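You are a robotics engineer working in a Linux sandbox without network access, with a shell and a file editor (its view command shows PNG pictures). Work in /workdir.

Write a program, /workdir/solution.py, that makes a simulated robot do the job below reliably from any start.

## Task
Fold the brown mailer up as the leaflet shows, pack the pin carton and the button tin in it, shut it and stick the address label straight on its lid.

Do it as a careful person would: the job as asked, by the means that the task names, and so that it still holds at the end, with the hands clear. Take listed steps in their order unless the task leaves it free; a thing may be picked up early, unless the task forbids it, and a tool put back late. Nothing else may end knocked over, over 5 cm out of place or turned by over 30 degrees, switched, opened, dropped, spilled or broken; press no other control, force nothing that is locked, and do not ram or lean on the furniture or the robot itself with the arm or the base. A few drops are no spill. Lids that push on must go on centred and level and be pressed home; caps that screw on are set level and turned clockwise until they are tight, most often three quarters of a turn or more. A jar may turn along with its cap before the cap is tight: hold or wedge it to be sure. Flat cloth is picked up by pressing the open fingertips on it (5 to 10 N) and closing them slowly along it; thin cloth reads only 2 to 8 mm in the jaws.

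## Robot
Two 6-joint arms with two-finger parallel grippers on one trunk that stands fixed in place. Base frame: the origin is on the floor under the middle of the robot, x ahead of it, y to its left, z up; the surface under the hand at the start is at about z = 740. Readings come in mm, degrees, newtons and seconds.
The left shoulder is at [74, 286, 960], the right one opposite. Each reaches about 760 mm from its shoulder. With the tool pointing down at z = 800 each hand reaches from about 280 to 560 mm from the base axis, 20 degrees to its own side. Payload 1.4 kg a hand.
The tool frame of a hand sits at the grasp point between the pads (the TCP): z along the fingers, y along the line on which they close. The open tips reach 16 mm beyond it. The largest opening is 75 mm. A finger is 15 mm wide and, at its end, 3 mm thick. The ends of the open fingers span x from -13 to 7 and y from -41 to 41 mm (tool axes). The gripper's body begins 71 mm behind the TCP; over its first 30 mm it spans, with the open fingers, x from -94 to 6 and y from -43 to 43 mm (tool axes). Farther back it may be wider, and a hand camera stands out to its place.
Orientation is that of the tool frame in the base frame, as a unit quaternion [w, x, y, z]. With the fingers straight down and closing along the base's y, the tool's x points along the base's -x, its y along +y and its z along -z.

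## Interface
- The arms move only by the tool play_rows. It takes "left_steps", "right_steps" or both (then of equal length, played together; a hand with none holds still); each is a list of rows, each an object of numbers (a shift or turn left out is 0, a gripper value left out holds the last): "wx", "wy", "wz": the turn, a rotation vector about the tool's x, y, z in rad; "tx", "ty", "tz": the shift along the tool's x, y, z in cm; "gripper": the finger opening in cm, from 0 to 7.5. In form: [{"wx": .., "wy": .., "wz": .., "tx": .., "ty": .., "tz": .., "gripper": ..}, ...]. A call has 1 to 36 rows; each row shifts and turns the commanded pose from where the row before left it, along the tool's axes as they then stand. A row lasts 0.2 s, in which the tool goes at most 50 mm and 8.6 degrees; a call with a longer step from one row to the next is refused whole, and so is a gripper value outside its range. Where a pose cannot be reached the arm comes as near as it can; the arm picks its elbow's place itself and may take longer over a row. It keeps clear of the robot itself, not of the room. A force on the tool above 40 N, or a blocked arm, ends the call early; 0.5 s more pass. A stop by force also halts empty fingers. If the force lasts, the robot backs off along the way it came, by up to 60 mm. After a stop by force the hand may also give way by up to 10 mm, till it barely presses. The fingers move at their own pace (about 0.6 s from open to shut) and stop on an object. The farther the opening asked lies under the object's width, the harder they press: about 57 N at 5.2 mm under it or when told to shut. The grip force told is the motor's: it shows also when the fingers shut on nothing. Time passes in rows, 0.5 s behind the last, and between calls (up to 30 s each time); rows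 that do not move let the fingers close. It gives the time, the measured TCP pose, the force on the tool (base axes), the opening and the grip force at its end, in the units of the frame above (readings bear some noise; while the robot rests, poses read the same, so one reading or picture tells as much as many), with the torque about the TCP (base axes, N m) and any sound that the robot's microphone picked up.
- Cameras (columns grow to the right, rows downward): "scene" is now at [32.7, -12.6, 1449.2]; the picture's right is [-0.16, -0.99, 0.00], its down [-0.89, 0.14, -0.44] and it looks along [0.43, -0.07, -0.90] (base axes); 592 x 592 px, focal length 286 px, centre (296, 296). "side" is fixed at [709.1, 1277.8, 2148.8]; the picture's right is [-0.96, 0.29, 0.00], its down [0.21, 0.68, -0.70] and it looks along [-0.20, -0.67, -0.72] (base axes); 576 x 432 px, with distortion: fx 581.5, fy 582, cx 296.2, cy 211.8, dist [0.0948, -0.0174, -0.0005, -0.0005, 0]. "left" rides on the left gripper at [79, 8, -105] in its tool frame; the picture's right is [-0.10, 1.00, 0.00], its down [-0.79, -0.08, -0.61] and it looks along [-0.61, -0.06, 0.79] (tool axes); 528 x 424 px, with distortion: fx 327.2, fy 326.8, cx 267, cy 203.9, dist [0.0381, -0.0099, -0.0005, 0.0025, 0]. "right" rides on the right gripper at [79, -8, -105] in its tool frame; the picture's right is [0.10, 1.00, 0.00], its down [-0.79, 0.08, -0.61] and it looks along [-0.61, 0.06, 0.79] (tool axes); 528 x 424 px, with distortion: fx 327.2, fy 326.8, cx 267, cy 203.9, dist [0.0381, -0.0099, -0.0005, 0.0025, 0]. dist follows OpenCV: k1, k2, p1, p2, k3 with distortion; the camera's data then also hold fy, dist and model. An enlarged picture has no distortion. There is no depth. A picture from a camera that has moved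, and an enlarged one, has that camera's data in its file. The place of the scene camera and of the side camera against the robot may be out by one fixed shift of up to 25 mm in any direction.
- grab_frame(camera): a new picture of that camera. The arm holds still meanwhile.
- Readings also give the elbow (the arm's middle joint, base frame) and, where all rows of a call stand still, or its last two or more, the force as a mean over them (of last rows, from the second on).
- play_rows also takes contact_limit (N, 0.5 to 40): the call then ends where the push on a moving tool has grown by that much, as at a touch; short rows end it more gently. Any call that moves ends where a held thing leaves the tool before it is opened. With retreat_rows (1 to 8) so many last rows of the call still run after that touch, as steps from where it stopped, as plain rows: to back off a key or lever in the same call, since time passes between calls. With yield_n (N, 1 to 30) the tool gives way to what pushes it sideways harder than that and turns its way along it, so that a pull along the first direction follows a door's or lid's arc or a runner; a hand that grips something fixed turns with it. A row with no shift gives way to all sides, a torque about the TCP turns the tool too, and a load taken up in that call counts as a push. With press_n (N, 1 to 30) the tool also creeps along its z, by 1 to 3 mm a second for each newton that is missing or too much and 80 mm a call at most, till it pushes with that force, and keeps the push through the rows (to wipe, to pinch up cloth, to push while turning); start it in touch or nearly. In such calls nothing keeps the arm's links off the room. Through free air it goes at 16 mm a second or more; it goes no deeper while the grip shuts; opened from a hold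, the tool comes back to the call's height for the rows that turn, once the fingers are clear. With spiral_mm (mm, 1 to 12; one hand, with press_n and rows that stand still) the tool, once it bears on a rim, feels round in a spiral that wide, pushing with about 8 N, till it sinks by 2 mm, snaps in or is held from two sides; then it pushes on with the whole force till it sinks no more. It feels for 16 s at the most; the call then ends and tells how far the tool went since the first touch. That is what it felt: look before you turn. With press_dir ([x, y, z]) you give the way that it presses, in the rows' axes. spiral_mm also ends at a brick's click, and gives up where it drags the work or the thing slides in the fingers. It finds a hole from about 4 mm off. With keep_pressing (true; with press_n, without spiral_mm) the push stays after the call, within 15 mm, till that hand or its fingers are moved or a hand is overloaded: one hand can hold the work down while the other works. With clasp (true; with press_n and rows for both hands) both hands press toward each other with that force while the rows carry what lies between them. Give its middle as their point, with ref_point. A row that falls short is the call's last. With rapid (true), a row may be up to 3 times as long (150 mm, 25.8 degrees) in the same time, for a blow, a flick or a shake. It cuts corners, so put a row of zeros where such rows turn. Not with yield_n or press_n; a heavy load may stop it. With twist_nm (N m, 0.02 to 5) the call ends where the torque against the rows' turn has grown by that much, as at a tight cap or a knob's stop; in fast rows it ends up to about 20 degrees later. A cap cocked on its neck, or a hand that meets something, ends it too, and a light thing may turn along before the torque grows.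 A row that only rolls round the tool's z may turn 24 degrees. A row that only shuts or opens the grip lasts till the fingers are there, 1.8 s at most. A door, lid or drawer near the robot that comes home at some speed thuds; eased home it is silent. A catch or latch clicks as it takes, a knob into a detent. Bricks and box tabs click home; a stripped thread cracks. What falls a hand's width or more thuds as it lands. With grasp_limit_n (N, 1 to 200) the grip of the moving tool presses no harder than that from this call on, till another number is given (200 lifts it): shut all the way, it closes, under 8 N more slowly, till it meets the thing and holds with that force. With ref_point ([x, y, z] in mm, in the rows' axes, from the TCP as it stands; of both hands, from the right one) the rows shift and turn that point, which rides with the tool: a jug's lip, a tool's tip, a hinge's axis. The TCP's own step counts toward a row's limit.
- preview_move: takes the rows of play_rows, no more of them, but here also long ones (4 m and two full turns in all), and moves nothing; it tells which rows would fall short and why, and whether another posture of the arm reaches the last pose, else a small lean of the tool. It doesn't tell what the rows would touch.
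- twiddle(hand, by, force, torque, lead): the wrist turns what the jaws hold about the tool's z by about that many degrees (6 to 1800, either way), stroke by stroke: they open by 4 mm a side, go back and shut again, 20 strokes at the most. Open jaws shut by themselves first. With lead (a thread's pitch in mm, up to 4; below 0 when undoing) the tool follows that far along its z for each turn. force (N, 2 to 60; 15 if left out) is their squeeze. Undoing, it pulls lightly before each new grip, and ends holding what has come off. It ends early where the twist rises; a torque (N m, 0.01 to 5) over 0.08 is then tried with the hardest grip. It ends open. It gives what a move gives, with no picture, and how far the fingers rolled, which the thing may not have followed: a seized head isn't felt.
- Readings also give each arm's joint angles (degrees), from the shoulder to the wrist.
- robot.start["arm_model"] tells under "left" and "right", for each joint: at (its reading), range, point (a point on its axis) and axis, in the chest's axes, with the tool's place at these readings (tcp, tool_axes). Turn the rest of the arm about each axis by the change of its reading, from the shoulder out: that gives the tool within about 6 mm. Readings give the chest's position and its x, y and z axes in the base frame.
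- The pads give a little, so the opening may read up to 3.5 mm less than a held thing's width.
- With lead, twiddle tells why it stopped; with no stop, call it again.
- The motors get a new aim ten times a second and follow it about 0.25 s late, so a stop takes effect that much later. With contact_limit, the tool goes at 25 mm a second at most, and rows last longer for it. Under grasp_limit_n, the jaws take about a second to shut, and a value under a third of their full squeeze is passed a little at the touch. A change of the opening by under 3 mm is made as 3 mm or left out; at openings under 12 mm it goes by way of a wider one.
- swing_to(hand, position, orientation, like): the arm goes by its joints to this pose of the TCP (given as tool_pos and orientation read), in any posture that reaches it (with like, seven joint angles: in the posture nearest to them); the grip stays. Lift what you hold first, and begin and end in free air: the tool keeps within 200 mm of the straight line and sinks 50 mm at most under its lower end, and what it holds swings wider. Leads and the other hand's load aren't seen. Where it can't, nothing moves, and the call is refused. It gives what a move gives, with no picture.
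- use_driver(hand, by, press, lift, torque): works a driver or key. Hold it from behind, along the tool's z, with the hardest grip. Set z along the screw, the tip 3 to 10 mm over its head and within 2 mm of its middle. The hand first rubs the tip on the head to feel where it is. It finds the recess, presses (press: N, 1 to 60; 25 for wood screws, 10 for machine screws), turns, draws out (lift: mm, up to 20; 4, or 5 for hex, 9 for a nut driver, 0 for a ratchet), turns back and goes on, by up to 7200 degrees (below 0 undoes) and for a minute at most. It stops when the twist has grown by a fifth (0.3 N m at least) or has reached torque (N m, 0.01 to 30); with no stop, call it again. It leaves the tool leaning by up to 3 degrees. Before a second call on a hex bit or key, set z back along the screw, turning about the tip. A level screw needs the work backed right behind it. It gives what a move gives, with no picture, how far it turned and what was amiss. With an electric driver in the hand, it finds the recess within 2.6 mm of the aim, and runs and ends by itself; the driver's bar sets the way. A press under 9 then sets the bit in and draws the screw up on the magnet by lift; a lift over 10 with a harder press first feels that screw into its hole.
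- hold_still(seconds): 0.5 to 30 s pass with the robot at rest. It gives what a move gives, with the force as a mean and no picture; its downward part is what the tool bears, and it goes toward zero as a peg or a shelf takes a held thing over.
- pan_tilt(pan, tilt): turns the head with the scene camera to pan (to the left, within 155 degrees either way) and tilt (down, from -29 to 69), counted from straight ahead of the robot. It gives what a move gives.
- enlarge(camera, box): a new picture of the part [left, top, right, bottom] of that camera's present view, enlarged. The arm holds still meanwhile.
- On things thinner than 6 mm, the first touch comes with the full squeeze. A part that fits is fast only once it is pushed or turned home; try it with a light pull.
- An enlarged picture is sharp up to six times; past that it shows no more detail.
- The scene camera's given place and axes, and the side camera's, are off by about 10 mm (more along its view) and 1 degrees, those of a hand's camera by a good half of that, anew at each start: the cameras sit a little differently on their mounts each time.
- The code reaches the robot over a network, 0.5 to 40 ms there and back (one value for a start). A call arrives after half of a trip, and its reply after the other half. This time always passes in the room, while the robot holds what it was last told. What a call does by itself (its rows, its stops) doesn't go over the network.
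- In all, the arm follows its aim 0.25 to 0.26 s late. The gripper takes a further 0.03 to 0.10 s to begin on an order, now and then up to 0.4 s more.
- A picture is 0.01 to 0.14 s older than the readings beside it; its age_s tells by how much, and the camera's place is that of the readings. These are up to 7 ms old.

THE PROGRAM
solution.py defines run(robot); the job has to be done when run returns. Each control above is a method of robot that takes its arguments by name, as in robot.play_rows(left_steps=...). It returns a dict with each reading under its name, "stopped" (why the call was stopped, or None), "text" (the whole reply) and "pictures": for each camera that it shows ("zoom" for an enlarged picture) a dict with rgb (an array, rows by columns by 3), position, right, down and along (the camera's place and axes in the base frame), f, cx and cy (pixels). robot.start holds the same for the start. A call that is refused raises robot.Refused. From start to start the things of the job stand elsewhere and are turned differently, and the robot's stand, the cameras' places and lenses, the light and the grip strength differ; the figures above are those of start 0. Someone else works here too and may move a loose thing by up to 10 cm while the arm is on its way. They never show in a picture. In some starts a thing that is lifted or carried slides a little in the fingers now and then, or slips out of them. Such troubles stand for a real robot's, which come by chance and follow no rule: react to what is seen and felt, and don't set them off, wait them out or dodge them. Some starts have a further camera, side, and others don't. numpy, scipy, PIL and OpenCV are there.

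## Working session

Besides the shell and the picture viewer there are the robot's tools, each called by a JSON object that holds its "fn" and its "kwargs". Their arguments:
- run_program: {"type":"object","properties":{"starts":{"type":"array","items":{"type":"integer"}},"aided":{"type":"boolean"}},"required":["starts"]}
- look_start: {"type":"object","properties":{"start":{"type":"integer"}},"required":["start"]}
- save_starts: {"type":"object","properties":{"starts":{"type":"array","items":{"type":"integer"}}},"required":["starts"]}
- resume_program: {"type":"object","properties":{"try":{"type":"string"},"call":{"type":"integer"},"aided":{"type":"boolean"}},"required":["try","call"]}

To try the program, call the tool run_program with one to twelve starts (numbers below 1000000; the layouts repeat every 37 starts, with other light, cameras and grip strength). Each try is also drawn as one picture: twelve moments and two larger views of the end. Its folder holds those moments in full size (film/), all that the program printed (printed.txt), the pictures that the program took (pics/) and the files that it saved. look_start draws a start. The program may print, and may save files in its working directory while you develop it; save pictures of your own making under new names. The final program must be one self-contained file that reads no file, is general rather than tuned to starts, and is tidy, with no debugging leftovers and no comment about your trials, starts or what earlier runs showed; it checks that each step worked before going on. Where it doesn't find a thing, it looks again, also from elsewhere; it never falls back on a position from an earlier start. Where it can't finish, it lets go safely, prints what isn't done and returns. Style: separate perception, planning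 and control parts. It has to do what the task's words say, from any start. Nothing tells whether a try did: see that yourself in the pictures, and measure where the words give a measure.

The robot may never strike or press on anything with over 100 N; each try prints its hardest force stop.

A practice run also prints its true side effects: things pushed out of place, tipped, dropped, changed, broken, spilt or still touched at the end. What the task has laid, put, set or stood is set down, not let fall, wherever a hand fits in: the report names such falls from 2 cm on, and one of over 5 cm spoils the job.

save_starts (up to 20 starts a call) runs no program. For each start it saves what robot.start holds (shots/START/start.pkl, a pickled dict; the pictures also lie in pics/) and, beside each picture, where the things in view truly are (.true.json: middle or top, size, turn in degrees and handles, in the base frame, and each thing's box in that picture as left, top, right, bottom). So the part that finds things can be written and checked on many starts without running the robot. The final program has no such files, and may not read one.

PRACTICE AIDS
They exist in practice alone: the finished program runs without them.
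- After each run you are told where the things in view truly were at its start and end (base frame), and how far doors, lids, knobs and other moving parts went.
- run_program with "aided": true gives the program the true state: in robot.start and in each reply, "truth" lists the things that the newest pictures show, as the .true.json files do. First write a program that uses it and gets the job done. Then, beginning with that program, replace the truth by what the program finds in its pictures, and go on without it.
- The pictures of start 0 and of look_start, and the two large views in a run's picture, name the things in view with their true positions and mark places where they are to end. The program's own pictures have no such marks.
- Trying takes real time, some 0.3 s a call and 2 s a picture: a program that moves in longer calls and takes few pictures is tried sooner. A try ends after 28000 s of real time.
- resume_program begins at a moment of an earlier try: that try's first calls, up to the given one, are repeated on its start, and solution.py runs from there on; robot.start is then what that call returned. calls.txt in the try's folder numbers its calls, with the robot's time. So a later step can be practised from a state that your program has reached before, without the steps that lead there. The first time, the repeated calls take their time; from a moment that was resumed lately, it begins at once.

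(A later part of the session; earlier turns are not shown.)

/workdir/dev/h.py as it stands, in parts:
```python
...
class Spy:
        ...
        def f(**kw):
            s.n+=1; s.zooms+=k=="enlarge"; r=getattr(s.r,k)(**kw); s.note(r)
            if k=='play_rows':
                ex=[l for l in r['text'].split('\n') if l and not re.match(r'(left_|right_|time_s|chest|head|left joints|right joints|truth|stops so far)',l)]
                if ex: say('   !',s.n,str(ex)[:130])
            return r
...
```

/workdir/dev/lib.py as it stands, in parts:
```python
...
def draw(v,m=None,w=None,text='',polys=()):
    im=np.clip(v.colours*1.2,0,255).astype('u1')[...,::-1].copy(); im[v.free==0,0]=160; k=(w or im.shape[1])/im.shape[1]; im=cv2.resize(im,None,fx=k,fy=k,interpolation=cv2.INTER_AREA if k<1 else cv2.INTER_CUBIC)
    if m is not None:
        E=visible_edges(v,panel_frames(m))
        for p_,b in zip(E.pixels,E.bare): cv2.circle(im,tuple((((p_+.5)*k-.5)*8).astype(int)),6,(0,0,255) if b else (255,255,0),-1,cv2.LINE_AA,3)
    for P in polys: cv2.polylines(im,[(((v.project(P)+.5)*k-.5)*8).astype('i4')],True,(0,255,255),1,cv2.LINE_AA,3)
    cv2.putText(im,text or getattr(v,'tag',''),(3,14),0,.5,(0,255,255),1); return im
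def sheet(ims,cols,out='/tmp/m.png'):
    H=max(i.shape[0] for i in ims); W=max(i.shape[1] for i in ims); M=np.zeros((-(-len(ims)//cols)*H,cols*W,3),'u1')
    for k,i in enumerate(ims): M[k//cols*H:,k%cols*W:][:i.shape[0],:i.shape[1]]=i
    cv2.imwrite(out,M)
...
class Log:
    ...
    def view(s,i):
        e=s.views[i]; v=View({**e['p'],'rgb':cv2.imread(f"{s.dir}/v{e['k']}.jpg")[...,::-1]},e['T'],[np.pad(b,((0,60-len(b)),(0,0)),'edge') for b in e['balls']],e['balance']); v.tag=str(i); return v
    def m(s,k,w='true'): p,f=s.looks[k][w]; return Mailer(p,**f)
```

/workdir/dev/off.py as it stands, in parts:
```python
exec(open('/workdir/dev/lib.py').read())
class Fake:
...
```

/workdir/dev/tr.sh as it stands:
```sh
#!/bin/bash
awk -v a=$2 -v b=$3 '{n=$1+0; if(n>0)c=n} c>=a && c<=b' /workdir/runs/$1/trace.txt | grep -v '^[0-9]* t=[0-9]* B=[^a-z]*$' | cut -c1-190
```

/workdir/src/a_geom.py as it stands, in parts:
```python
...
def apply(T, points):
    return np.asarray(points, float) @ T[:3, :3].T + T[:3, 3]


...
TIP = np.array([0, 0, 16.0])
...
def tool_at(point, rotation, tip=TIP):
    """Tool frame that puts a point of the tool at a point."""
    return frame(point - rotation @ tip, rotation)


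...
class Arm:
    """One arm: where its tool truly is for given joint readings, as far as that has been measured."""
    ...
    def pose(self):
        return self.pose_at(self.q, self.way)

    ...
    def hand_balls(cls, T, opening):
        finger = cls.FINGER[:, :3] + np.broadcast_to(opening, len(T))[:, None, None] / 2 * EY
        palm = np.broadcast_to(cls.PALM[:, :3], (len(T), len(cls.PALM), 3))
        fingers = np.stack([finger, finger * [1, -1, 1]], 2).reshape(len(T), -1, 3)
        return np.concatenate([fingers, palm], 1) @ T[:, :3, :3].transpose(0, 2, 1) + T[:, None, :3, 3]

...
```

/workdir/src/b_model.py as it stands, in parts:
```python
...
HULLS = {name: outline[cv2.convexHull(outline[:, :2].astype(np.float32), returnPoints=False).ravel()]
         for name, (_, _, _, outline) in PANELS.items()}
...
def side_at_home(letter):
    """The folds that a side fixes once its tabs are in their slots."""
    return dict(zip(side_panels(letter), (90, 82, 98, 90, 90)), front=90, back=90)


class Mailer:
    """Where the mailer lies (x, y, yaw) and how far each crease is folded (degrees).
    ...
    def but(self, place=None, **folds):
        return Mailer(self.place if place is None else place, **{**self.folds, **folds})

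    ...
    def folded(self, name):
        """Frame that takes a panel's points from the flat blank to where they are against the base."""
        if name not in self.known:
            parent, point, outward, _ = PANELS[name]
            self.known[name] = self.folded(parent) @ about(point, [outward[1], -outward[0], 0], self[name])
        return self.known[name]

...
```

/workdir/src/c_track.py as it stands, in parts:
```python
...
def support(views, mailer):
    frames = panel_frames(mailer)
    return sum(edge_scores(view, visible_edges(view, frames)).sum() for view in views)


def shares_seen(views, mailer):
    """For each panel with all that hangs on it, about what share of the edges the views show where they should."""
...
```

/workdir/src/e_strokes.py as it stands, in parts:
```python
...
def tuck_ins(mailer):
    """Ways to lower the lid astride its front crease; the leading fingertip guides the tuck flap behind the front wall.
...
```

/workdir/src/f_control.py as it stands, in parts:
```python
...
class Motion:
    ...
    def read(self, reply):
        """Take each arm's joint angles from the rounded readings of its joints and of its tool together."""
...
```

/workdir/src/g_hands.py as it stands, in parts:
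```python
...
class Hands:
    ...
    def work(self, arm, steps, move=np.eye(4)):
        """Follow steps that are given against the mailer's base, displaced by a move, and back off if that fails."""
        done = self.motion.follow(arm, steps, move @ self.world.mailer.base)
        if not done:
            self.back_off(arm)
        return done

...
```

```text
truly, at the start (base frame, mm): brown mailer middle [530.0, -74.0, 741.0], turned 116.0 degrees; pin carton middle [534.0, 418.0, 748.0], turned -13.0 degrees; brown mailer inside top [527.0, -76.0, 743.0], turned 116.0 degrees; button tin middle [485.0, 198.0, 748.0], turned -68.0 degrees; address label middle [497.0, -415.0, 815.0], turned -80.0 degrees; brown mailer tuck flap middle [312.0, -180.0, 741.0], turned to -0.0 degrees (shut 90.0, open 0.0); brown mailer right lid wing middle [337.0, -54.0, 741.0], turned to 0.0 degrees (shut 90.0, open 0.0); brown mailer lid middle [382.0, -146.0, 741.0], turned to -0.0 degrees (shut 90.0, open 0.0); brown mailer back wall middle [455.0, -111.0, 741.0], turned to -0.0 degrees (shut 90.0, open 0.0); brown mailer right back ear middle [407.0, -8.0, 741.0], turned to 0.0 degrees (shut 90.0, open 0.0); brown mailer left lid wing middle [427.0, -239.0, 741.0], turned to 0.0 degrees (shut 90.0, open 0.0); brown mailer left back ear middle [507.0, -212.0, 741.0], turned to 0.0 degrees (shut 90.0, open 0.0); brown mailer right outer wall middle [477.0, 36.0, 741.0], turned to -0.0 degrees (shut 90.0, open 0.0); brown mailer right wall top middle [463.0, 65.0, 741.0], turned to 0.0 degrees (shut 90.0, open 0.0); brown mailer right inner wall middle [449.0, 93.0, 741.0], turned to 0.0 degrees (shut 90.0, open 0.0); brown mailer left outer wall middle [584.0, -185.0,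 741.0], turned to -0.0 degrees (shut 90.0, open 0.0)
truly, at the end (base frame, mm): brown mailer middle [530.0, -74.0, 741.0], turned 116.0 degrees; pin carton middle [534.0, 418.0, 748.0], turned -13.0 degrees; brown mailer inside top [527.0, -76.0, 743.0], turned 116.0 degrees; button tin middle [485.0, 198.0, 748.0], turned -68.0 degrees; address label middle [497.0, -415.0, 815.0], turned -80.0 degrees; label feeder middle [537.0, -408.0, 777.0], turned -80.0 degrees; brown mailer tuck flap middle [312.0, -180.0, 741.0], turned to -0.0 degrees (shut 90.0, open 0.0); brown mailer left lid wing middle [427.0, -239.0, 741.0], turned to 0.0 degrees (shut 90.0, open 0.0); brown mailer lid middle [382.0, -146.0, 741.0], turned to -0.0 degrees (shut 90.0, open 0.0); brown mailer left back ear middle [507.0, -212.0, 741.0], turned to 0.0 degrees (shut 90.0, open 0.0)
truly, parts that move: brown mailer tuck flap turns from 90 (shut) to 0 (open) degrees: -0 at the start, -0 to -0 on the way, -0 at the end; brown mailer right lid wing turns from 90 (shut) to 0 (open) degrees: 0 at the start, 0 to 0 on the way, 0 at the end; brown mailer lid turns from 90 (shut) to 0 (open) degrees: -0 at the start, -0 to -0 on the way, -0 at the end; brown mailer back wall turns from 90 (shut) to 0 (open) degrees: -0 at the start, -0 to -0 on the way, -0 at the end; brown mailer right back ear turns from 90 (shut) to 0 (open) degrees: 0 at the start, 0 to 0 on the way, 0 at the end; brown mailer left lid wing turns from 90 (shut) to 0 (open) degrees: 0 at the start, 0 to 0 on the way, 0 at the end; brown mailer left back ear turns from 90 (shut) to 0 (open) degrees: 0 at the start, 0 to 0 on the way, 0 at the end; brown mailer right outer wall turns from 90 (shut) to 0 (open) degrees: -0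 at the start, -0 to -0 on the way, -0 at the end
TROUBLE 90 the label is not to be seen
TROUBLE 204 the label is not to be seen
Stopped: the label is not to be seen. Not done: finding the things, laying the mailer out, raising the front and back walls, turning the ears in, closing the left side, closing the right side, packing the button tin, packing the pin carton, folding the tuck flap, folding the wings, shutting the lid, sticking the label on, seeing that the lid stays shut.
END   label [-292.  179.   74.] 164 carton [ 440. -219.    7.] -129 on tin [264. -79.   7.] 176
real 405 cpu 53

start 15: the program ran to its end; ended at 732 s after 293 calls; force stops 0; side effects: none; picture: runs/122_start15/film.png
truly, at the start (base frame, mm): brown mailer middle [358.0, 94.0, 741.0], turned -57.0 degrees; pin carton middle [481.0, 477.0, 748.0], turned 104.0 degrees; brown mailer inside top [361.0, 96.0, 743.0], turned -57.0 degrees; button tin middle [281.0, 433.0, 748.0], turned 115.0 degrees; address label middle [357.0, -233.0, 815.0], turned -111.0 degrees; brown mailer front wall middle [289.0, 49.0, 741.0], turned to 0.0 degrees (shut 90.0, open 0.0); brown mailer right front ear middle [351.0, -46.0, 741.0], turned to -0.0 degrees (shut 90.0, open 0.0); brown mailer left inner wall middle [256.0, 250.0, 741.0], turned to 0.0 degrees (shut 90.0, open 0.0); brown mailer right outer wall middle [425.0, -9.0, 741.0], turned to -0.0 degrees (shut 90.0, open 0.0); brown mailer left front ear middle [228.0, 145.0, 741.0], turned to -0.0 degrees (shut 90.0, open 0.0); brown mailer left back ear middle [365.0, 234.0, 741.0], turned to 0.0 degrees (shut 90.0, open 0.0); brown mailer left wall top middle [274.0, 224.0, 741.0], turned to 0.0 degrees (shut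 90.0, open 0.0); brown mailer left lid wing middle [440.0, 271.0, 741.0], turned to 0.0 degrees (shut 90.0, open 0.0); brown mailer right wall top middle [442.0, -36.0, 741.0], turned to 0.0 degrees (shut 90.0, open 0.0); brown mailer left outer wall middle [291.0, 197.0, 741.0], turned to -0.0 degrees (shut 90.0, open 0.0); brown mailer right inner wall middle [460.0, -62.0, 741.0], turned to 0.0 degrees (shut 90.0, open 0.0)
truly, at the end (base frame, mm): brown mailer middle [360.0, 87.0, 770.0], turned -100.0 degrees; pin carton middle [481.0, 477.0, 748.0], turned 104.0 degrees; brown mailer inside top [364.0, 86.0, 769.0], turned -100.0 degrees; button tin middle [281.0, 433.0, 748.0], turned 115.0 degrees; address label middle [357.0, -233.0, 815.0], turned -111.0 degrees; brown mailer left front ear middle [341.0, 206.0, 824.0], turned to -0.4 degrees (shut 90.0, open 0.0); brown mailer left inner wall middle [392.0, 271.0, 770.0], turned to -0.0 degrees (shut 90.0, open 0.0); label feeder middle [395.0, -248.0, 777.0], turned -111.0 degrees; brown mailer left wall top middle [387.0, 239.0, 770.0], turned to -0.0 degrees (shut 90.0, open 0.0); brown mailer left outer wall middle [381.0, 208.0, 770.0], turned to 0.0 degrees (shut 90.0, open 0.0); brown mailer front wall middle [322.0, 94.0, 825.0], turned to 75.6 degrees (shut 90.0, open 0.0); brown mailer left back ear middle [452.0, 186.0, 742.0], turned to 0.0 degrees (shut 90.0, open 0.0); brown mailer right inner wall middle [327.0, -97.0, 770.0], turned to 0.0 degrees (shut 90.0, open 0.0); brown mailer right wall top middle [333.0, -66.0, 770.0], turned to -0.0 degrees (shut 90.0, open 0.0)
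truly, parts that move: brown mailer front wall turns from 90 (shut) to 0 (open) degrees: 0 at the start, 0 to 134.5 on the way, 75.6 at the end; brown mailer right front ear turns from 90 (shut) to 0 (open) degrees: -0 at the start, -0.4 to 0.3 on the way, -0.4 at the end; brown mailer left inner wall turns from 90 (shut) to 0 (open) degrees: 0 at the start, 0 to 0 on the way, -0 at the end; brown mailer right outer wall turns from 90 (shut) to 0 (open) degrees: -0 at the start, -0 to 0.4 on the way, 0.1 at the end; brown mailer left front ear turns from 90 (shut) to 0 (open) degrees: -0 at the start, -0.4 to -0 on the way, -0.4 at the end; brown mailer left back ear turns from 90 (shut) to 0 (open) degrees: 0 at the start, 0 to 0 on the way, 0 at the end; brown mailer left wall top turns from 90 (shut) to 0 (open) degrees: 0 at the start, 0 to 0 on the way, -0 at the end; brown mailer left lid wing turns from 90 (shut) to 0 (open) degrees: 0 at the start, 0 to 0 on the way, 0 at the end
TROUBLE 261 the mailer cannot be made out
TROUBLE 291 the mailer cannot be made out
Stopped: the mailer cannot be made out. Not done: raising the front and back walls, turning the ears in, closing the left side, closing the right side, packing the button tin, packing the pin carton, folding the tuck flap, folding the wings, shutting the lid, sticking the label on, seeing that the lid stays shut.
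END front=76 back=31  label [316.  60.  74.] -11 carton [-405.   59.    7.] -156 on tin [-327. -130.    7.] -145
real 889 cpu 148

start 28: the program ran to its end; ended at 2025 s after 857 calls; force stops 0; side effects: none; picture: runs/122_start28/film.png
truly, at the start (base frame, mm): brown mailer middle [403.0, -1.0, 741.0], turned -98.0 degrees; pin carton middle [676.0, 223.0, 748.0], turned -140.0 degrees; brown mailer inside top [406.0, -2.0, 743.0], turned -98.0 degrees; button tin middle [388.0, 336.0, 748.0], turned 18.0 degrees; address label middle [608.0, -337.0, 815.0], turned -78.0 degrees; brown mailer right front ear middle [307.0, -103.0, 741.0], turned to -0.0 degrees (shut 90.0, open 0.0); brown mailer left front ear middle [337.0, 122.0, 741.0], turned to -0.0 degrees (shut 90.0, open 0.0); brown mailer right outer wall middle [386.0, -123.0, 741.0], turned to -0.0 degrees (shut 90.0, open 0.0); brown mailer left wall top middle [423.0, 152.0, 741.0], turned to 0.0 degrees (shut 90.0, open 0.0); brown mailer left inner wall middle [427.0, 184.0, 741.0], turned to 0.0 degrees (shut 90.0, open 0.0); brown mailer left outer wall middle [419.0, 120.0, 741.0], turned to -0.0 degrees (shut 90.0, open 0.0); brown mailer right wall top middle [382.0, -155.0, 741.0], turned to 0.0 degrees (shut 90.0, open 0.0); brown mailer front wall middle [321.0, 10.0, 741.0], turned to -0.0 degrees (shut 90.0, open 0.0); brown mailer right inner wall middle [378.0, -186.0, 741.0], turned to 0.0 degrees (shut 90.0, open 0.0); brown mailer right back ear middle [468.0, -125.0, 741.0], turned to 0.0 degrees (shut 90.0, open 0.0); brown mailer left back ear middle [498.0, 101.0, 741.0], turned to 0.0 degrees (shut 90.0, open 0.0)
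truly, at the end (base frame, mm): brown mailer middle [409.0, 30.0, 741.0], turned -93.0 degrees; pin carton middle [410.0, 63.0, 751.0], turned 176.0 degrees; brown mailer inside top [413.0, 30.0, 743.0], turned -93.0 degrees; button tin middle [408.0, -4.0, 751.0], turned -3.0 degrees; address label middle [412.0, 8.0, 799.0], turned -94.0 degrees; brown mailer left wall top middle [414.0, 120.0, 800.0], turned to 82.0 degrees (shut 90.0, open 0.0); brown mailer left front ear middle [384.0, 122.0, 769.0], turned to 89.5 degrees (shut 90.0, open 0.0); brown mailer left outer wall middle [414.0, 124.0, 771.0], turned to 89.6 degrees (shut 90.0, open 0.0); brown mailer left inner wall middle [414.0, 117.0, 772.0], turned to 97.3 degrees (shut 90.0, open 0.0); brown mailer left lid wing middle [414.0, 108.0, 776.0], turned to 102.1 degrees (shut 90.0, open 0.0); brown mailer left back ear middle [444.0, 119.0, 769.0], turned to 89.5 degrees (shut 90.0, open 0.0)
truly, parts that move: brown mailer right front ear turns from 90 (shut) to 0 (open) degrees: -0 at the start, -0.2 to 141.6 on the way, 89.5 at the end; brown mailer left front ear turns from 90 (shut) to 0 (open) degrees: -0 at the start, -0.2 to 144.5 on the way, 89.5 at the end; brown mailer right outer wall turns from 90 (shut) to 0 (open) degrees: -0 at the start, -0 to 90.4 on the way, 89.6 at the end; brown mailer left wall top turns from 90 (shut) to 0 (open) degrees: 0 at the start, -0.3 to 97.7 on the way, 82 at the end; brown mailer left inner wall turns from 90 (shut) to 0 (open) degrees: 0 at the start, 0 to 110.8 on the way, 97.3 at the end; brown mailer left outer wall turns from 90 (shut) to 0 (open) degrees: -0 at the start, -0.3 to 90.4 on the way, 89.6 at the end; brown mailer right wall top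 turns from 90 (shut) to 0 (open) degrees: 0 at the start, 0 to 98.1 on the way, 83.2 at the end; brown mailer front wall turns from 90 (shut) to 0 (open) degrees: -0 at the start, -0 to 134.1 on the way, 89.4 at the end
END front=89 back=91 lid=92 tuck=88 oR=90 tR=83 iR=96 beR=90 feR=90 wR=103 oL=90 tL=82 iL=97 beL=90 feL=90 wL=102  label [22.  4. 58.] -1 carton [-33.  -1.  10.] -91 on tin [34.  1. 10.] 90
real 2599 cpu 129

start 29: the program ran to its end; ended at 2490 s after 997 calls; force stops 0; side effects: none; picture: runs/122_start29/film.png
truly, at the start (base frame, mm): brown mailer middle [491.0, 113.0, 741.0], turned -9.0 degrees; pin carton middle [379.0, 414.0, 748.0], turned 117.0 degrees; brown mailer inside top [492.0, 117.0, 743.0], turned -9.0 degrees; button tin middle [517.0, 455.0, 748.0], turned -38.0 degrees; address label middle [316.0, -139.0, 815.0], turned -105.0 degrees; brown mailer left front ear middle [367.0, 50.0, 741.0], turned to -0.0 degrees (shut 90.0, open 0.0); brown mailer left inner wall middle [307.0, 141.0, 741.0], turned to 0.0 degrees (shut 90.0, open 0.0); brown mailer left wall top middle [338.0, 137.0, 741.0], turned to 0.0 degrees (shut 90.0, open 0.0); label feeder middle [355.0, -150.0, 777.0], turned -105.0 degrees; brown mailer left outer wall middle [370.0, 132.0, 741.0], turned to -0.0 degrees (shut 90.0, open 0.0); brown mailer front wall middle [479.0, 32.0, 741.0], turned to 0.0 degrees (shut 90.0, open 0.0); brown mailer left back ear middle [391.0, 211.0, 741.0], turned to 0.0 degrees (shut 90.0, open 0.0); brown mailer left lid wing middle [414.0, 292.0, 741.0], turned to 0.0 degrees (shut 90.0, open 0.0); brown mailer back wall middle [504.0, 196.0, 741.0], turned to -0.0 degrees (shut 90.0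, open 0.0); brown mailer lid middle [516.0, 276.0, 741.0], turned to -0.0 degrees (shut 90.0, open 0.0); brown mailer tuck flap middle [528.0, 353.0, 741.0], turned to -0.0 degrees (shut 90.0, open 0.0)
truly, at the end (base frame, mm): brown mailer middle [406.0, 89.0, 741.0], turned -73.0 degrees; pin carton middle [401.0, 117.0, 751.0], turned -166.0 degrees; brown mailer inside top [410.0, 90.0, 743.0], turned -73.0 degrees; button tin middle [417.0, 51.0, 751.0], turned 17.0 degrees; address label middle [316.0, -139.0, 815.0], turned -105.0 degrees; brown mailer left wall top middle [380.0, 175.0, 800.0], turned to 82.8 degrees (shut 90.0, open 0.0); brown mailer left lid wing middle [385.0, 163.0, 818.0], turned to 102.4 degrees (shut 90.0, open 0.0); brown mailer left outer wall middle [379.0, 179.0, 771.0], turned to 89.6 degrees (shut 90.0, open 0.0); brown mailer left front ear middle [351.0, 167.0, 769.0], turned to 89.5 degrees (shut 90.0, open 0.0); brown mailer left inner wall middle [381.0, 172.0, 772.0], turned to 96.4 degrees (shut 90.0, open 0.0); brown mailer left back ear middle [410.0, 184.0, 769.0], turned to 89.5 degrees (shut 90.0, open 0.0); label feeder middle [355.0, -150.0, 777.0], turned -105.0 degrees; brown mailer tuck flap middle [365.0, 77.0, 849.0], turned to 87.2 degrees (shut 90.0, open 0.0); brown mailer lid middle [420.0, 93.0, 834.0], turned to 49.7 degrees (shut 90.0, open 0.0); brown mailer front wall middle [354.0, 73.0, 770.0], turned to 89.4 degrees (shut 90.0, open 0.0)
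truly, parts that move: brown mailer left front ear turns from 90 (shut) to 0 (open) degrees: -0 at the start, -11.4 to 146.4 on the way, 89.5 at the end; brown mailer left inner wall turns from 90 (shut) to 0 (open) degrees: 0 at the start, 0 to 106.6 on the way, 96.4 at the end; brown mailer left wall top turns from 90 (shut) to 0 (open) degrees: 0 at the start, 0 to 97.5 on the way, 82.8 at the end; brown mailer left outer wall turns from 90 (shut) to 0 (open) degrees: -0 at the start, -3.4 to 90.4 on the way, 89.6 at the end; brown mailer front wall turns from 90 (shut) to 0 (open) degrees: 0 at the start, 0 to 141.9 on the way, 89.4 at the end; brown mailer left back ear turns from 90 (shut) to 0 (open) degrees: 0 at the start, -73.6 to 147.1 on the way, 89.5 at the end; brown mailer left lid wing turns from 90 (shut) to 0 (open) degrees: 0 at the start, 0 to 172 on the way, 102.4 at the end; brown mailer back wall turns from 90 (shut) to 0 (open) degrees: -0 at the start, -0 to 161 on the way, 89.7 at the end
TROUBLE 870 shutting the lid did not work
TROUBLE 995 shutting the lid did not work
Stopped: shutting the lid did not work. Not done: shutting the lid, sticking the label on, seeing that the lid stays shut.
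END front=89 back=90 lid=50 tuck=87 oR=90 tR=89 iR=90 beR=90 feR=90 wR=102 oL=90 tL=83 iL=96 beL=90 feL=90 wL=102  label [ 192. -153.   74.] -32 carton [-28.   3.  10.] -93 on tin [40. -1. 10.] 90
real 3221 cpu 169
```

```bash
cd /workdir; grep FAIL off.txt | cut -c1-260; wc -l off.txt; for s in 5 29; do echo == $s; grep -E '^#|glance|slide' runs/122_start$s/trace.txt | awk '{n=substr($1,2)+0; if(n>0)c=n} c>=640' | head -22 | cut -c1-150; done
```

```text
2  :(430,140,-120) W:lrrrl(510,60,-70)ll E:l(430,180,-90)rrrl(430,140,-80)ll B: S:l(430,140,-90)lrll(550,0,-80)rl(430,240,-80)r P:ll Wi:ll FAIL Trouble('there is no room on the table for folding the wings') sim 1180 cpu 91
8  :(330,-20,-80) W:(390,20,-80)lllllll E:rrll B: S:l(410,0,-90)lrll(410,40,-90)rr P:lll Wi:lll T:l L: FAIL Trouble('there is no room on the table for sticking the label on') sim 1223 cpu 182
37 off.txt
== 5
#657 t=1614 [408.  65. -89.] tuck=41   
#683 t=1673  tuck=64   
   glance 243 moved 14 true 13 left 4
#716 t=1755 [420.  56. -87.] wR=103 wL=104   
#741 t=1822 [406.  59. -80.] lid=74 tuck=101 iR=96  ERR lid=18 tuck=-17 [0.79]
#763 t=1855  lid=74 tuck=101  ERR lid=17 tuck=-17 [0.79]
#799 t=1928  lid=74 tuck=101  ERR lid=18 tuck=-17 [0.78]
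== 29
#640 t=1575     
  slide to [450.  20. -90.]
#657 t=1614 [452.  21. -88.]    
#681 t=1667 [448.  27. -88.] tuck=43   
   glance 243 moved 7 true 5 left 3
#707 t=1722 [452.  29. -88.] tuck=87   
   glance 253 moved 13 true 17 left 4
#743 t=1812 [462.  22. -86.] wR=103 wL=104   
#768 t=1879 [451.  25. -80.] lid=22   
#790 t=1943 [442.  28. -75.] lid=46   
#815 t=2010 [447.  36. -79.] lid=41 iR=95   
#840 t=2076 [445.  44. -80.] lid=47 tR=86 iR=94  ERR iR=4 
#870 t=2147 [432.  45. -73.] lid=50 tR=87 iR=94  ERR tR=-5 iR=4 
#876 t=2153  tR=87 iR=94  ERR tR=-5 iR=4 
#901 t=2218 [429.  50. -73.] lid=47 tR=87 iR=92  ERR tR=-5 iR=6 
#925 t=2282 [422.  53. -70.] tR=88 iR=91  ERR tR=-6 iR=7 
#950 t=2349 [435.  88. -85.] lid=45 tR=89 iR=90  ERR tR=-7 iR=8 
#972 t=2413 [424.  90. -79.] lid=50 tR=89 iR=90  ERR tR=-7 iR=8 
#995 t=2479 [412.  92. -72.] tR=89 iR=90  ERR tR=-7 iR=8 
```

```bash
cd /workdir && for s in 3 5 7 11 12 28 29; do echo -n "$s: "; grep -E '^#.*(tuck=|lid=[2-9][0-9])' runs/122_start$s/trace.txt | head -5 | sed 's/ t=[0-9]*//; s/  */ /g' | cut -c1-60 | tr '\n' '|'; echo; done; dev/tr.sh 122_start5 722 737 | cut -c1-150; echo; dev/tr.sh 122_start5 642 651 | cut -c1-150
```

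```text
3: #400 lid=3 tuck=-5 beR=88 beL=86 feL=84 |#453 [433. -22. -75.] front=89 tuck=-5 beR=88 oL=90 tL=81 iL|#469 [428. 0. -90.] tuck=-5 ERR lid=-4 |#495 tuck=-5 oR=45 ERR lid=-4 |#529 [427. 2. -89.] lid=2 tuck=-5 oR=90 tR=82 iR=97 feR=90 |
5: #657 [408. 65. -89.] tuck=41 |#683 tuck=64 |#741 [406. 59. -80.] lid=74 tuck=101 iR=96 ERR lid=18 tuck=-|#763 lid=74 tuck=101 ERR lid=17 tuck=-17 [0.79]|#799 lid=74 tuck=101 ERR lid=18 tuck=-17 [0.78]|
7: #925 [427. 1. -90.] tuck=66 |
11: #625 [410. 33. -92.] tuck=30 |#651 [408. 34. -92.] tuck=66 |#778 [388. -52. -94.] lid=78 tuck=98 tR=93 iR=86 ERR tuck=10|#790 lid=92 tuck=88 tR=93 iR=86 ERR tuck=7 tR=-11 iR=12 |#832 [388. -51. -95.] tuck=88 tR=93 iR=86 ERR tuck=7 tR=-11 |
12: #562 front=80 back=81 tuck=-16 beR=85 ERR tuck=5 |#582 back=88 tuck=-16 beR=85 ERR tuck=4 |#616 front=91 tuck=-16 oL=90 tL=82 iL=97 beL=90 feL=90 |#631 [408. 117. -90.] tuck=-16 beR=85 |#655 [407. 121. -90.] tuck=-16 oR=46 beR=89 feR=86 ERR tuck=|
28: #634 [426. 1. -82.] tuck=28 |#656 tuck=66 |#735 [425. 29. -85.] lid=21 tuck=69 |#762 [412. 24. -92.] lid=75 tuck=100 |#774 lid=92 tuck=88 ERR tuck=12 |
29: #681 [448. 27. -88.] tuck=43 |#707 [452. 29. -88.] tuck=87 |#768 [451. 25. -80.] lid=22 |#790 [442. 28. -75.] lid=46 |#815 [447. 36. -79.] lid=41 iR=95 |
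722 t=1767 r tip=[93 -16 60] e=[-15 11 13] F=[-0 0 15] w=0 B=[420 56 -87],0  
723 t=1771 l tip=[15 26 211] e=[-1 2 2] F=[-3 -6 -3] w=75 B=[420 56 -87],0  
724 t=1774 l tip=[17 25 150] e=[0 1 1] F=[-1 0 2] w=75 B=[420 56 -87],0  
726 t=1780 l tip=[18 -36 110] e=[3 -0 2] F=[-1 0 4] w=62 B=[419 56 -87],0 tuck=73 lid=47 
727 t=1784 l tip=[18 -10 92] e=[2 -10 0] F=[-1 -1 4] w=56 B=[419 56 -87],0 tuck=115 
728 t=1786 l tip=[19 -11 82] e=[2 -5 2] F=[-5 -4 11] w=56 B=[419 56 -87],0 lid=56 
   ! 729 ['stopped in row 15 (left hand): the held thing left the tool; the commanded pose is now the measured one']
729 t=1790 l tip=[19 -27 66] e=[29 49 34] F=[-2 0 3] w=49 r tip=[91 -14 61] e=[-18 12 14] F=[2 -1 5] w=0 B=[419 56 -87],0 tuck=109 lid=75 back=91 stop
730 t=1791 r tip=[92 -15 59] e=[-16 11 13] F=[1 2 14] w=0 B=[419 56 -87],0  
731 t=1797 l tip=[16 -34 61] e=[25 42 28] F=[-0 3 15] w=49 B=[419 56 -87],0 tuck=107 front=88 
732 t=1800 l tip=[22 -23 71] e=[7 23 15] F=[-6 3 8] w=74 B=[416 57 -85],0 tR=83 tuck=98 iR=96 front=86 
733 t=1804 l tip=[12 -37 122] e=[-2 -0 -3] F=[1 1 -3] w=75 B=[406 59 -80],0 tuck=100 front=88 
734 t=1810 l tip=[-401 -89 253] e=[1 0 1] F=[0 0 -2] w=75 B=[406 59 -80],0  
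735 t=1814 r tip=[114 -30 121] e=[0 -1 -3] F=[-1 1 -2] w=0 B=[406 59 -80],0  
736 t=1818 r tip=[158 -112 272] e=[0 -0 0] F=[1 -3 -3] w=75 B=[406 59 -80],0  
737 t=1822 l tip=[-180 -54 270] e=[-1 0 -2] F=[-1 -0 -3] w=75 B=[406 59 -80],0  
#741 t=1822 [406.  59. -80.] lid=74 tuck=101 iR=96  ERR lid=18 tuck=-17 [0.79]
   fit label 255 d [ 30.4 174.4   0.2] [ 0.  -0.   2.1] q=0.21 err [-357.7  257.3  -11.1] 1.7 tilt 0

643 t=1582 l tip=[42 85 201] e=[-2 10 9] F=[-5 -1 9] w=0 B=[409 64 -90],0 tuck=-3 
644 t=1583 l tip=[43 85 199] e=[-2 11 7] F=[-3 4 14] w=0 B=[409 64 -90],0 tuck=-5 
645 t=1584 l tip=[43 84 198] e=[-1 9 6] F=[-7 4 17] w=0 B=[409 64 -90],0  
646 t=1585 l tip=[43 83 197] e=[-1 8 5] F=[-7 3 20] w=0 B=[409 64 -90],0  
647 t=1591 l tip=[44 -7 135] e=[-0 -29 -16] F=[-0 -1 2] w=0 r tip=[68 57 91] e=[-0 -0 -1] F=[-0 3 -0] w=2 B=[408 65 -89],0 tuck=41 back=90 
649 t=1600 l tip=[38 14 247] e=[2 -21 -18] F=[1 -0 -2] w=0 B=[408 65 -89],0  
650 t=1602 r tip=[68 57 91] e=[-0 0 -1] F=[0 1 0] w=30 B=[408 65 -89],0  
651 t=1605 r tip=[154 57 127] e=[-1 -1 -3] F=[-0 1 -4] w=30 B=[408 65 -89],0  
```

```bash
cd /workdir && cat > dev/lk.py <<'E'
exec(open('/workdir/dev/lib.py').read())
L=Log(sys.argv[1]); k=[l['n'] for l in L.looks].index(int(sys.argv[2])); l=L.looks[k]; nv=len({L.views[i]['n'] for i in l['views']}); V=[L.view(i) for i in l['views'][-int(sys.argv[3]):]]
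for w in ('pred','est','true'): m=L.m(k,w); print(w,m.place,{a:round(b) for a,b in m.folds.items() if a in('lid','tuck','back','rear','front')},round(support(V,m)),round(shares_seen(V,m)['base'],2))
sheet([draw(v,m,380) for m in (L.m(k,'est'),L.m(k,'true')) for v in V],len(V))
E
python3 dev/lk.py 122_start5 741 3
```

```text
pred [420.6  54.8 -88.3] {'front': 90, 'back': 90, 'lid': 91, 'tuck': 88, 'rear': 0} -111 0.29
est [406.5  58.  -80.7] {'front': 90, 'back': 90, 'lid': 91, 'tuck': 84, 'rear': 0} 207 0.74
true [405.7  58.8 -80.3] {'front': 89, 'back': 91, 'lid': 74, 'tuck': 101, 'rear': 0} 277 0.85
```

View /tmp/m.png

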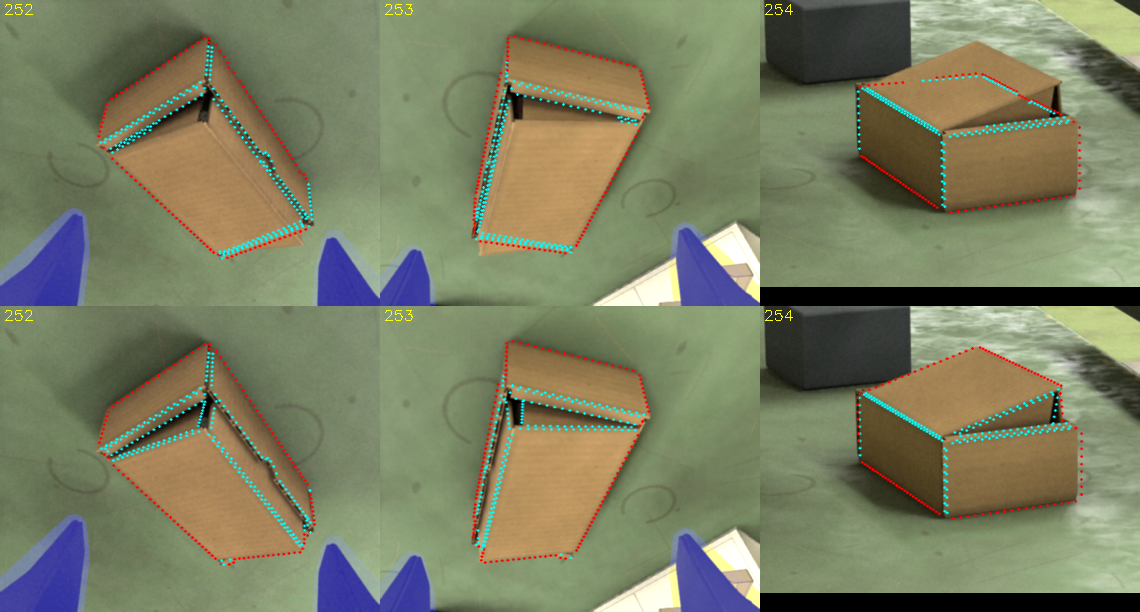

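```bash
cd /workdir && for s in 3 11 12 28 29; do echo == $s; n=$(grep -E '^[0-9]+ t=.* lid=[2-9][0-9]' runs/122_start$s/trace.txt | head -1 | cut -d' ' -f1); dev/tr.sh 122_start$s $n $((n+6)) | grep -v '!' | sed 's/ t=[0-9]*//; s/ B=\[\([^]]*\)\],0/ B\1/; s/ r tip.*w=0//' | cut -c1-120; done
```

```text
== 3
677 l tip=[17 -8 92] e=[2 -5 -0] F=[-2 -5 4] w=56 B427 9 -91 tuck=116 tR=89 lid=48 iR=92 back=91 
678 l tip=[20 -11 84] e=[3 -0 5] F=[-6 -6 15] w=56 B428 9 -91 lid=56 back=88 
679 l tip=[22 -27 69] e=[32 52 38] F=[-1 -1 4] w=51 B428 9 -91 tuck=108 lid=74 back=91 stopped in row 14 (left hand): th
680 B428 9 -91  
681 l tip=[19 -33 63] e=[29 45 32] F=[-1 3 16] w=50 B427 9 -91 tuck=106 lid=76 
682 l tip=[24 -23 73] e=[9 24 17] F=[-4 3 10] w=74 B425 9 -89 tR=91 lid=74 tuck=99 iR=89 front=85 
683 l tip=[13 -38 122] e=[-2 -1 -4] F=[1 1 -2] w=75 B413 13 -83 tuck=101 lid=72 front=88 
== 11
764 l tip=[18 -7 92] e=[2 -7 -0] F=[-2 -9 3] w=56 B398 -59 -101 tuck=116 lid=50 
765 l tip=[20 -9 84] e=[3 -2 4] F=[-4 -3 12] w=56 B398 -59 -101 lid=59 back=88 
766 l tip=[18 -28 65] e=[26 48 34] F=[-1 1 4] w=50 B398 -58 -100 tR=88 tuck=104 lid=81 iR=92 front=86 back=91 stopped in
767 B398 -58 -100 tR=94 iR=86 
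768 l tip=[16 -33 59] e=[24 43 29] F=[-4 2 18] w=50 B398 -58 -100  
769 l tip=[21 -20 70] e=[6 23 15] F=[-2 4 2] w=74 B392 -56 -97 tuck=99 
770 l tip=[14 -38 121] e=[-3 -1 -4] F=[-0 -1 -2] w=75 B388 -52 -94 lid=78 front=89 
== 12
853 r tip=[-15 -7 93] e=[-1 -4 2] F=[1 -4 4] w=56 B322 -0 -98 tuck=116 lid=46 
854 r tip=[-16 -10 84] e=[-1 0 5] F=[6 -4 13] w=54 B322 -0 -98 lid=59 
855 l tip=[-86 -11 64] e=[16 10 13] F=[-1 -1 6] w=0 r tip=[-20 -29 71] e=[-35 37 37] F=[3 -1 6] w=49 B322 -0 -98 tuck=10
856 l tip=[-88 -12 62] e=[15 9 10] F=[-2 -0 19] w=0 B322 -0 -98 tL=94 iL=86 
857 r tip=[-15 -32 63] e=[-30 34 29] F=[4 3 20] w=49 B322 -0 -98 tuck=101 front=87 
858 r tip=[-21 -23 73] e=[-8 23 17] F=[6 4 13] w=74 B320 -1 -100 tuck=99 front=86 
859 l tip=[-89 -12 62] e=[15 10 10] F=[-1 -1 18] w=0 r tip=[-11 -40 123] e=[1 2 -3] F=[-1 -0 -3] w=75 B315 -2 -102 tuck=
== 28
720 l tip=[18 -5 97] e=[2 -4 5] F=[-0 -1 2] w=62 B433 26 -89 tuck=111 lid=35 stopped in row 28 (left hand): the held thi
721 B433 26 -89 oR=90 
722 l tip=[18 1 97] e=[2 2 5] F=[-1 -2 8] w=58 B433 26 -89 tuck=116 lid=30 
723 l tip=[19 1 90] e=[2 8 10] F=[-9 -6 19] w=58 B433 26 -89 lid=39 back=86 
724 l tip=[16 -17 70] e=[25 58 37] F=[-8 -0 19] w=57 B433 26 -89 lid=47 back=91 
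726 l tip=[20 -18 74] e=[6 29 19] F=[-3 2 4] w=75 B432 26 -89 tuck=87 lid=48 
== 29
754 l tip=[17 -33 108] e=[3 7 2] F=[1 2 4] w=71 B462 22 -86 lid=44 
755 l tip=[21 -4 97] e=[5 5 6] F=[-5 -7 7] w=59 B462 22 -86 tuck=116 lid=34 
756 l tip=[21 -4 89] e=[5 12 12] F=[-10 -10 18] w=59 B462 22 -86 lid=42 back=87 
757 l tip=[19 -20 70] e=[29 57 39] F=[-7 -2 20] w=59 B462 22 -86 lid=50 back=91 
759 l tip=[22 -20 75] e=[8 29 19] F=[-3 2 7] w=75 B461 22 -85 tuck=93 
760 l tip=[14 -36 124] e=[-0 4 -1] F=[1 1 -4] w=75 B450 25 -80 tuck=87 lid=35 
```

```bash
cd /workdir && cat > dev/sec.py <<'E'
def section(m,pose,opening,text='',k=2.0):
    im=np.full((330,330,3),255,'u1'); f=lambda P:(np.c_[(P[:,1]+95)*k,320-P[:,2]*k]*8).astype('i4')
    for n in ('base','front','back','lid','tuck','wingR'): cv2.polylines(im,[f(apply(m.folded(n),HULLS[n]))],True,(40,90,160),1 if n=='wingR' else 3,cv2.LINE_AA,3)
    B=Arm.hand_balls(pose[None],opening)[0]
    for b,r in zip(f(B[Arm.FINGERS]),Arm.RADII[Arm.FINGERS]): cv2.circle(im,tuple(map(int,b)),int(r*k*8),(200,0,0),1,cv2.LINE_AA,3)
    cv2.putText(im,text,(3,12),0,.4,(0,0,0),1); return im
E
cat > /tmp/a.py <<'E'
exec(open('/workdir/dev/lib.py').read()); exec(open('/workdir/dev/sec.py').read())
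m=Mailer([420,56,-87],front=90,back=90,tuck=64,wingL=103,wingR=103,**side_at_home('L'),**side_at_home('R'))
S,H=tuck_ins(m); print(len(S)); s=S[1]; ims=[]
for i,st in enumerate(s.work): print(i,apply(st.pose,TIP),round(st.opening),round(st.shape['lid']),round(st.shape['tuck']),st.force)
for i in (5,6,9,10,12,13): st=s.work[i]; ims.append(section(st.shape,st.pose,st.opening,str(i)))
for i,t,w,l,tk in ((10,[17,-8,92],56,48,116),(12,[20,-11,84],56,56,116),(13,[22,-27,69],51,74,108),(10,[21,-4,97],59,34,116)):
    ims.append(section(m.but(lid=l,tuck=tk),tool_at(np.array(t),s.work[i].pose[:3,:3]),w,'actual'))
sheet([cv2.resize(i,(280,280),interpolation=cv2.INTER_AREA) for i in ims],5)
E
python3 /tmp/a.py; grep -A1 "  do " runs/122_start3/trace.txt | grep -B1 "^67[0-9]" | head -2 | cut -c1-100; grep -n "def tool_at" -A4 src/a_geom.py
```

```text
182:def tool_at(point, rotation, tip=TIP):
183-    """Tool frame that puts a point of the tool at a point."""
184-    return frame(point - rotation @ tip, rotation)
185-
186-Traceback (most recent call last):
  File "/tmp/a.py", line 2, in <module>
    m=Mailer([420,56,-87],front=90,back=90,tuck=64,wingL=103,wingR=103,**side_at_home('L'),**side_at_home('R'))
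TypeError: __main__.Mailer() got multiple values for keyword argument 'front'
```

View /tmp/m.png

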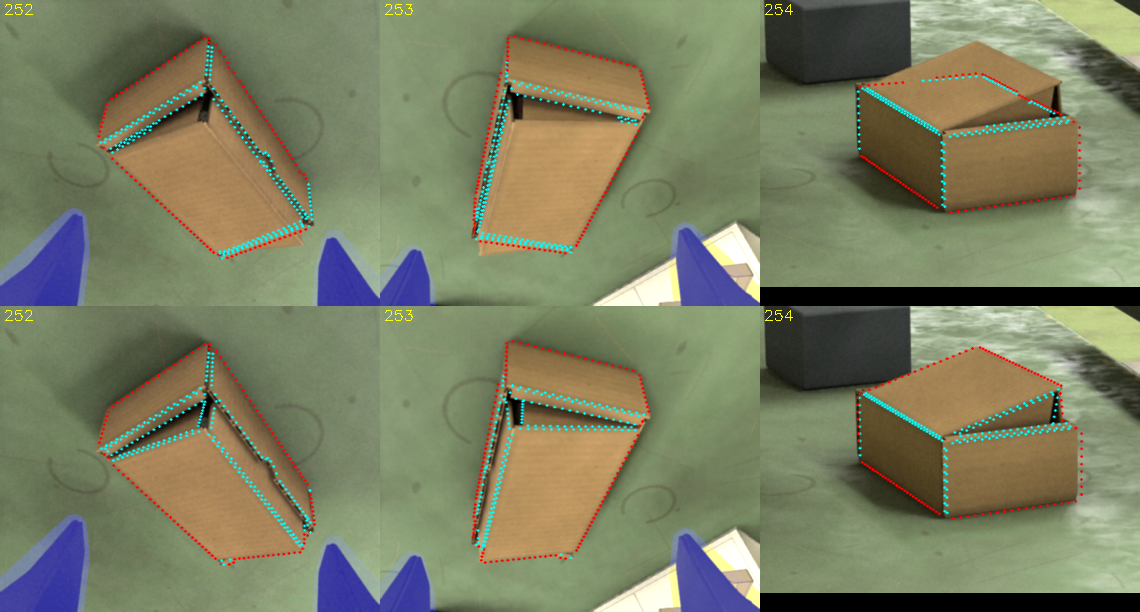

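```bash
cd /workdir && sed -i "s/front=90,back=90,tuck=64,wingL=103,wingR=103,\*\*side_at_home('L'),\*\*side_at_home('R'))/tuck=64,wingL=103,wingR=103,**{**side_at_home('L'),**side_at_home('R')})/" /tmp/a.py; python3 /tmp/a.py; grep -B9 "^677" runs/122_start3/trace.txt | grep "  do " | cut -c1-100; grep -n "FINGERS\|def hand_balls" src/a_geom.py | head
```

```text
8
0 [ 15.9  23.9 207.7] 75 0 64 None
1 [ 15.9  23.9 147.7] 75 0 64 None
2 [ 15.9  17.9 147.7] 75 0 64 None
3 [ 15.9  -8.1 144.2] 75 17 64 None
4 [ 15.9 -31.8 133.1] 75 35 64 None
5 [ 15.9 -51.2 115.4] 75 52 64 None
6 [ 15.9 -38.  107.1] 60 54 64 [ 0.  0. -0.]
7 [ 15.9 -30.5  99.3] 64 54 77 [ 0.   0.4 -0.5]
8 [ 15.9 -22.9  92.8] 66 54 91 [ 0.   1.1 -0.8]
9 [ 15.9 -15.6  87.9] 64 54 104 [ 0.   1.9 -0.7]
10 [ 15.9 -13.5  87.9] 57 55 112 [ 0.   2.3 -0.5]
11 [ 15.9 -17.2  82.2] 53 63 112 [ 0.   2.4 -0.2]
12 [ 15.9 -20.3  74. ] 53 73 110 [0.  2.3 0.1]
13 [ 15.9 -48.9  54.2] 50 91 88 None
14 [ 15.9 -48.9  54.2] 50 91 88 [ -0.  -0. -10.]
  do l z=[ 0.6  0.  -0.8] at=[  5.  20. 221.] n=18 hold [ 96. -16.  76.]
262:    FINGERS, BEHIND_FINGERS, HAND, UPPER, WHOLE = np.s_[:34, 34:, :50, 56:, :]
325:    def hand_balls(cls, T, opening):
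```

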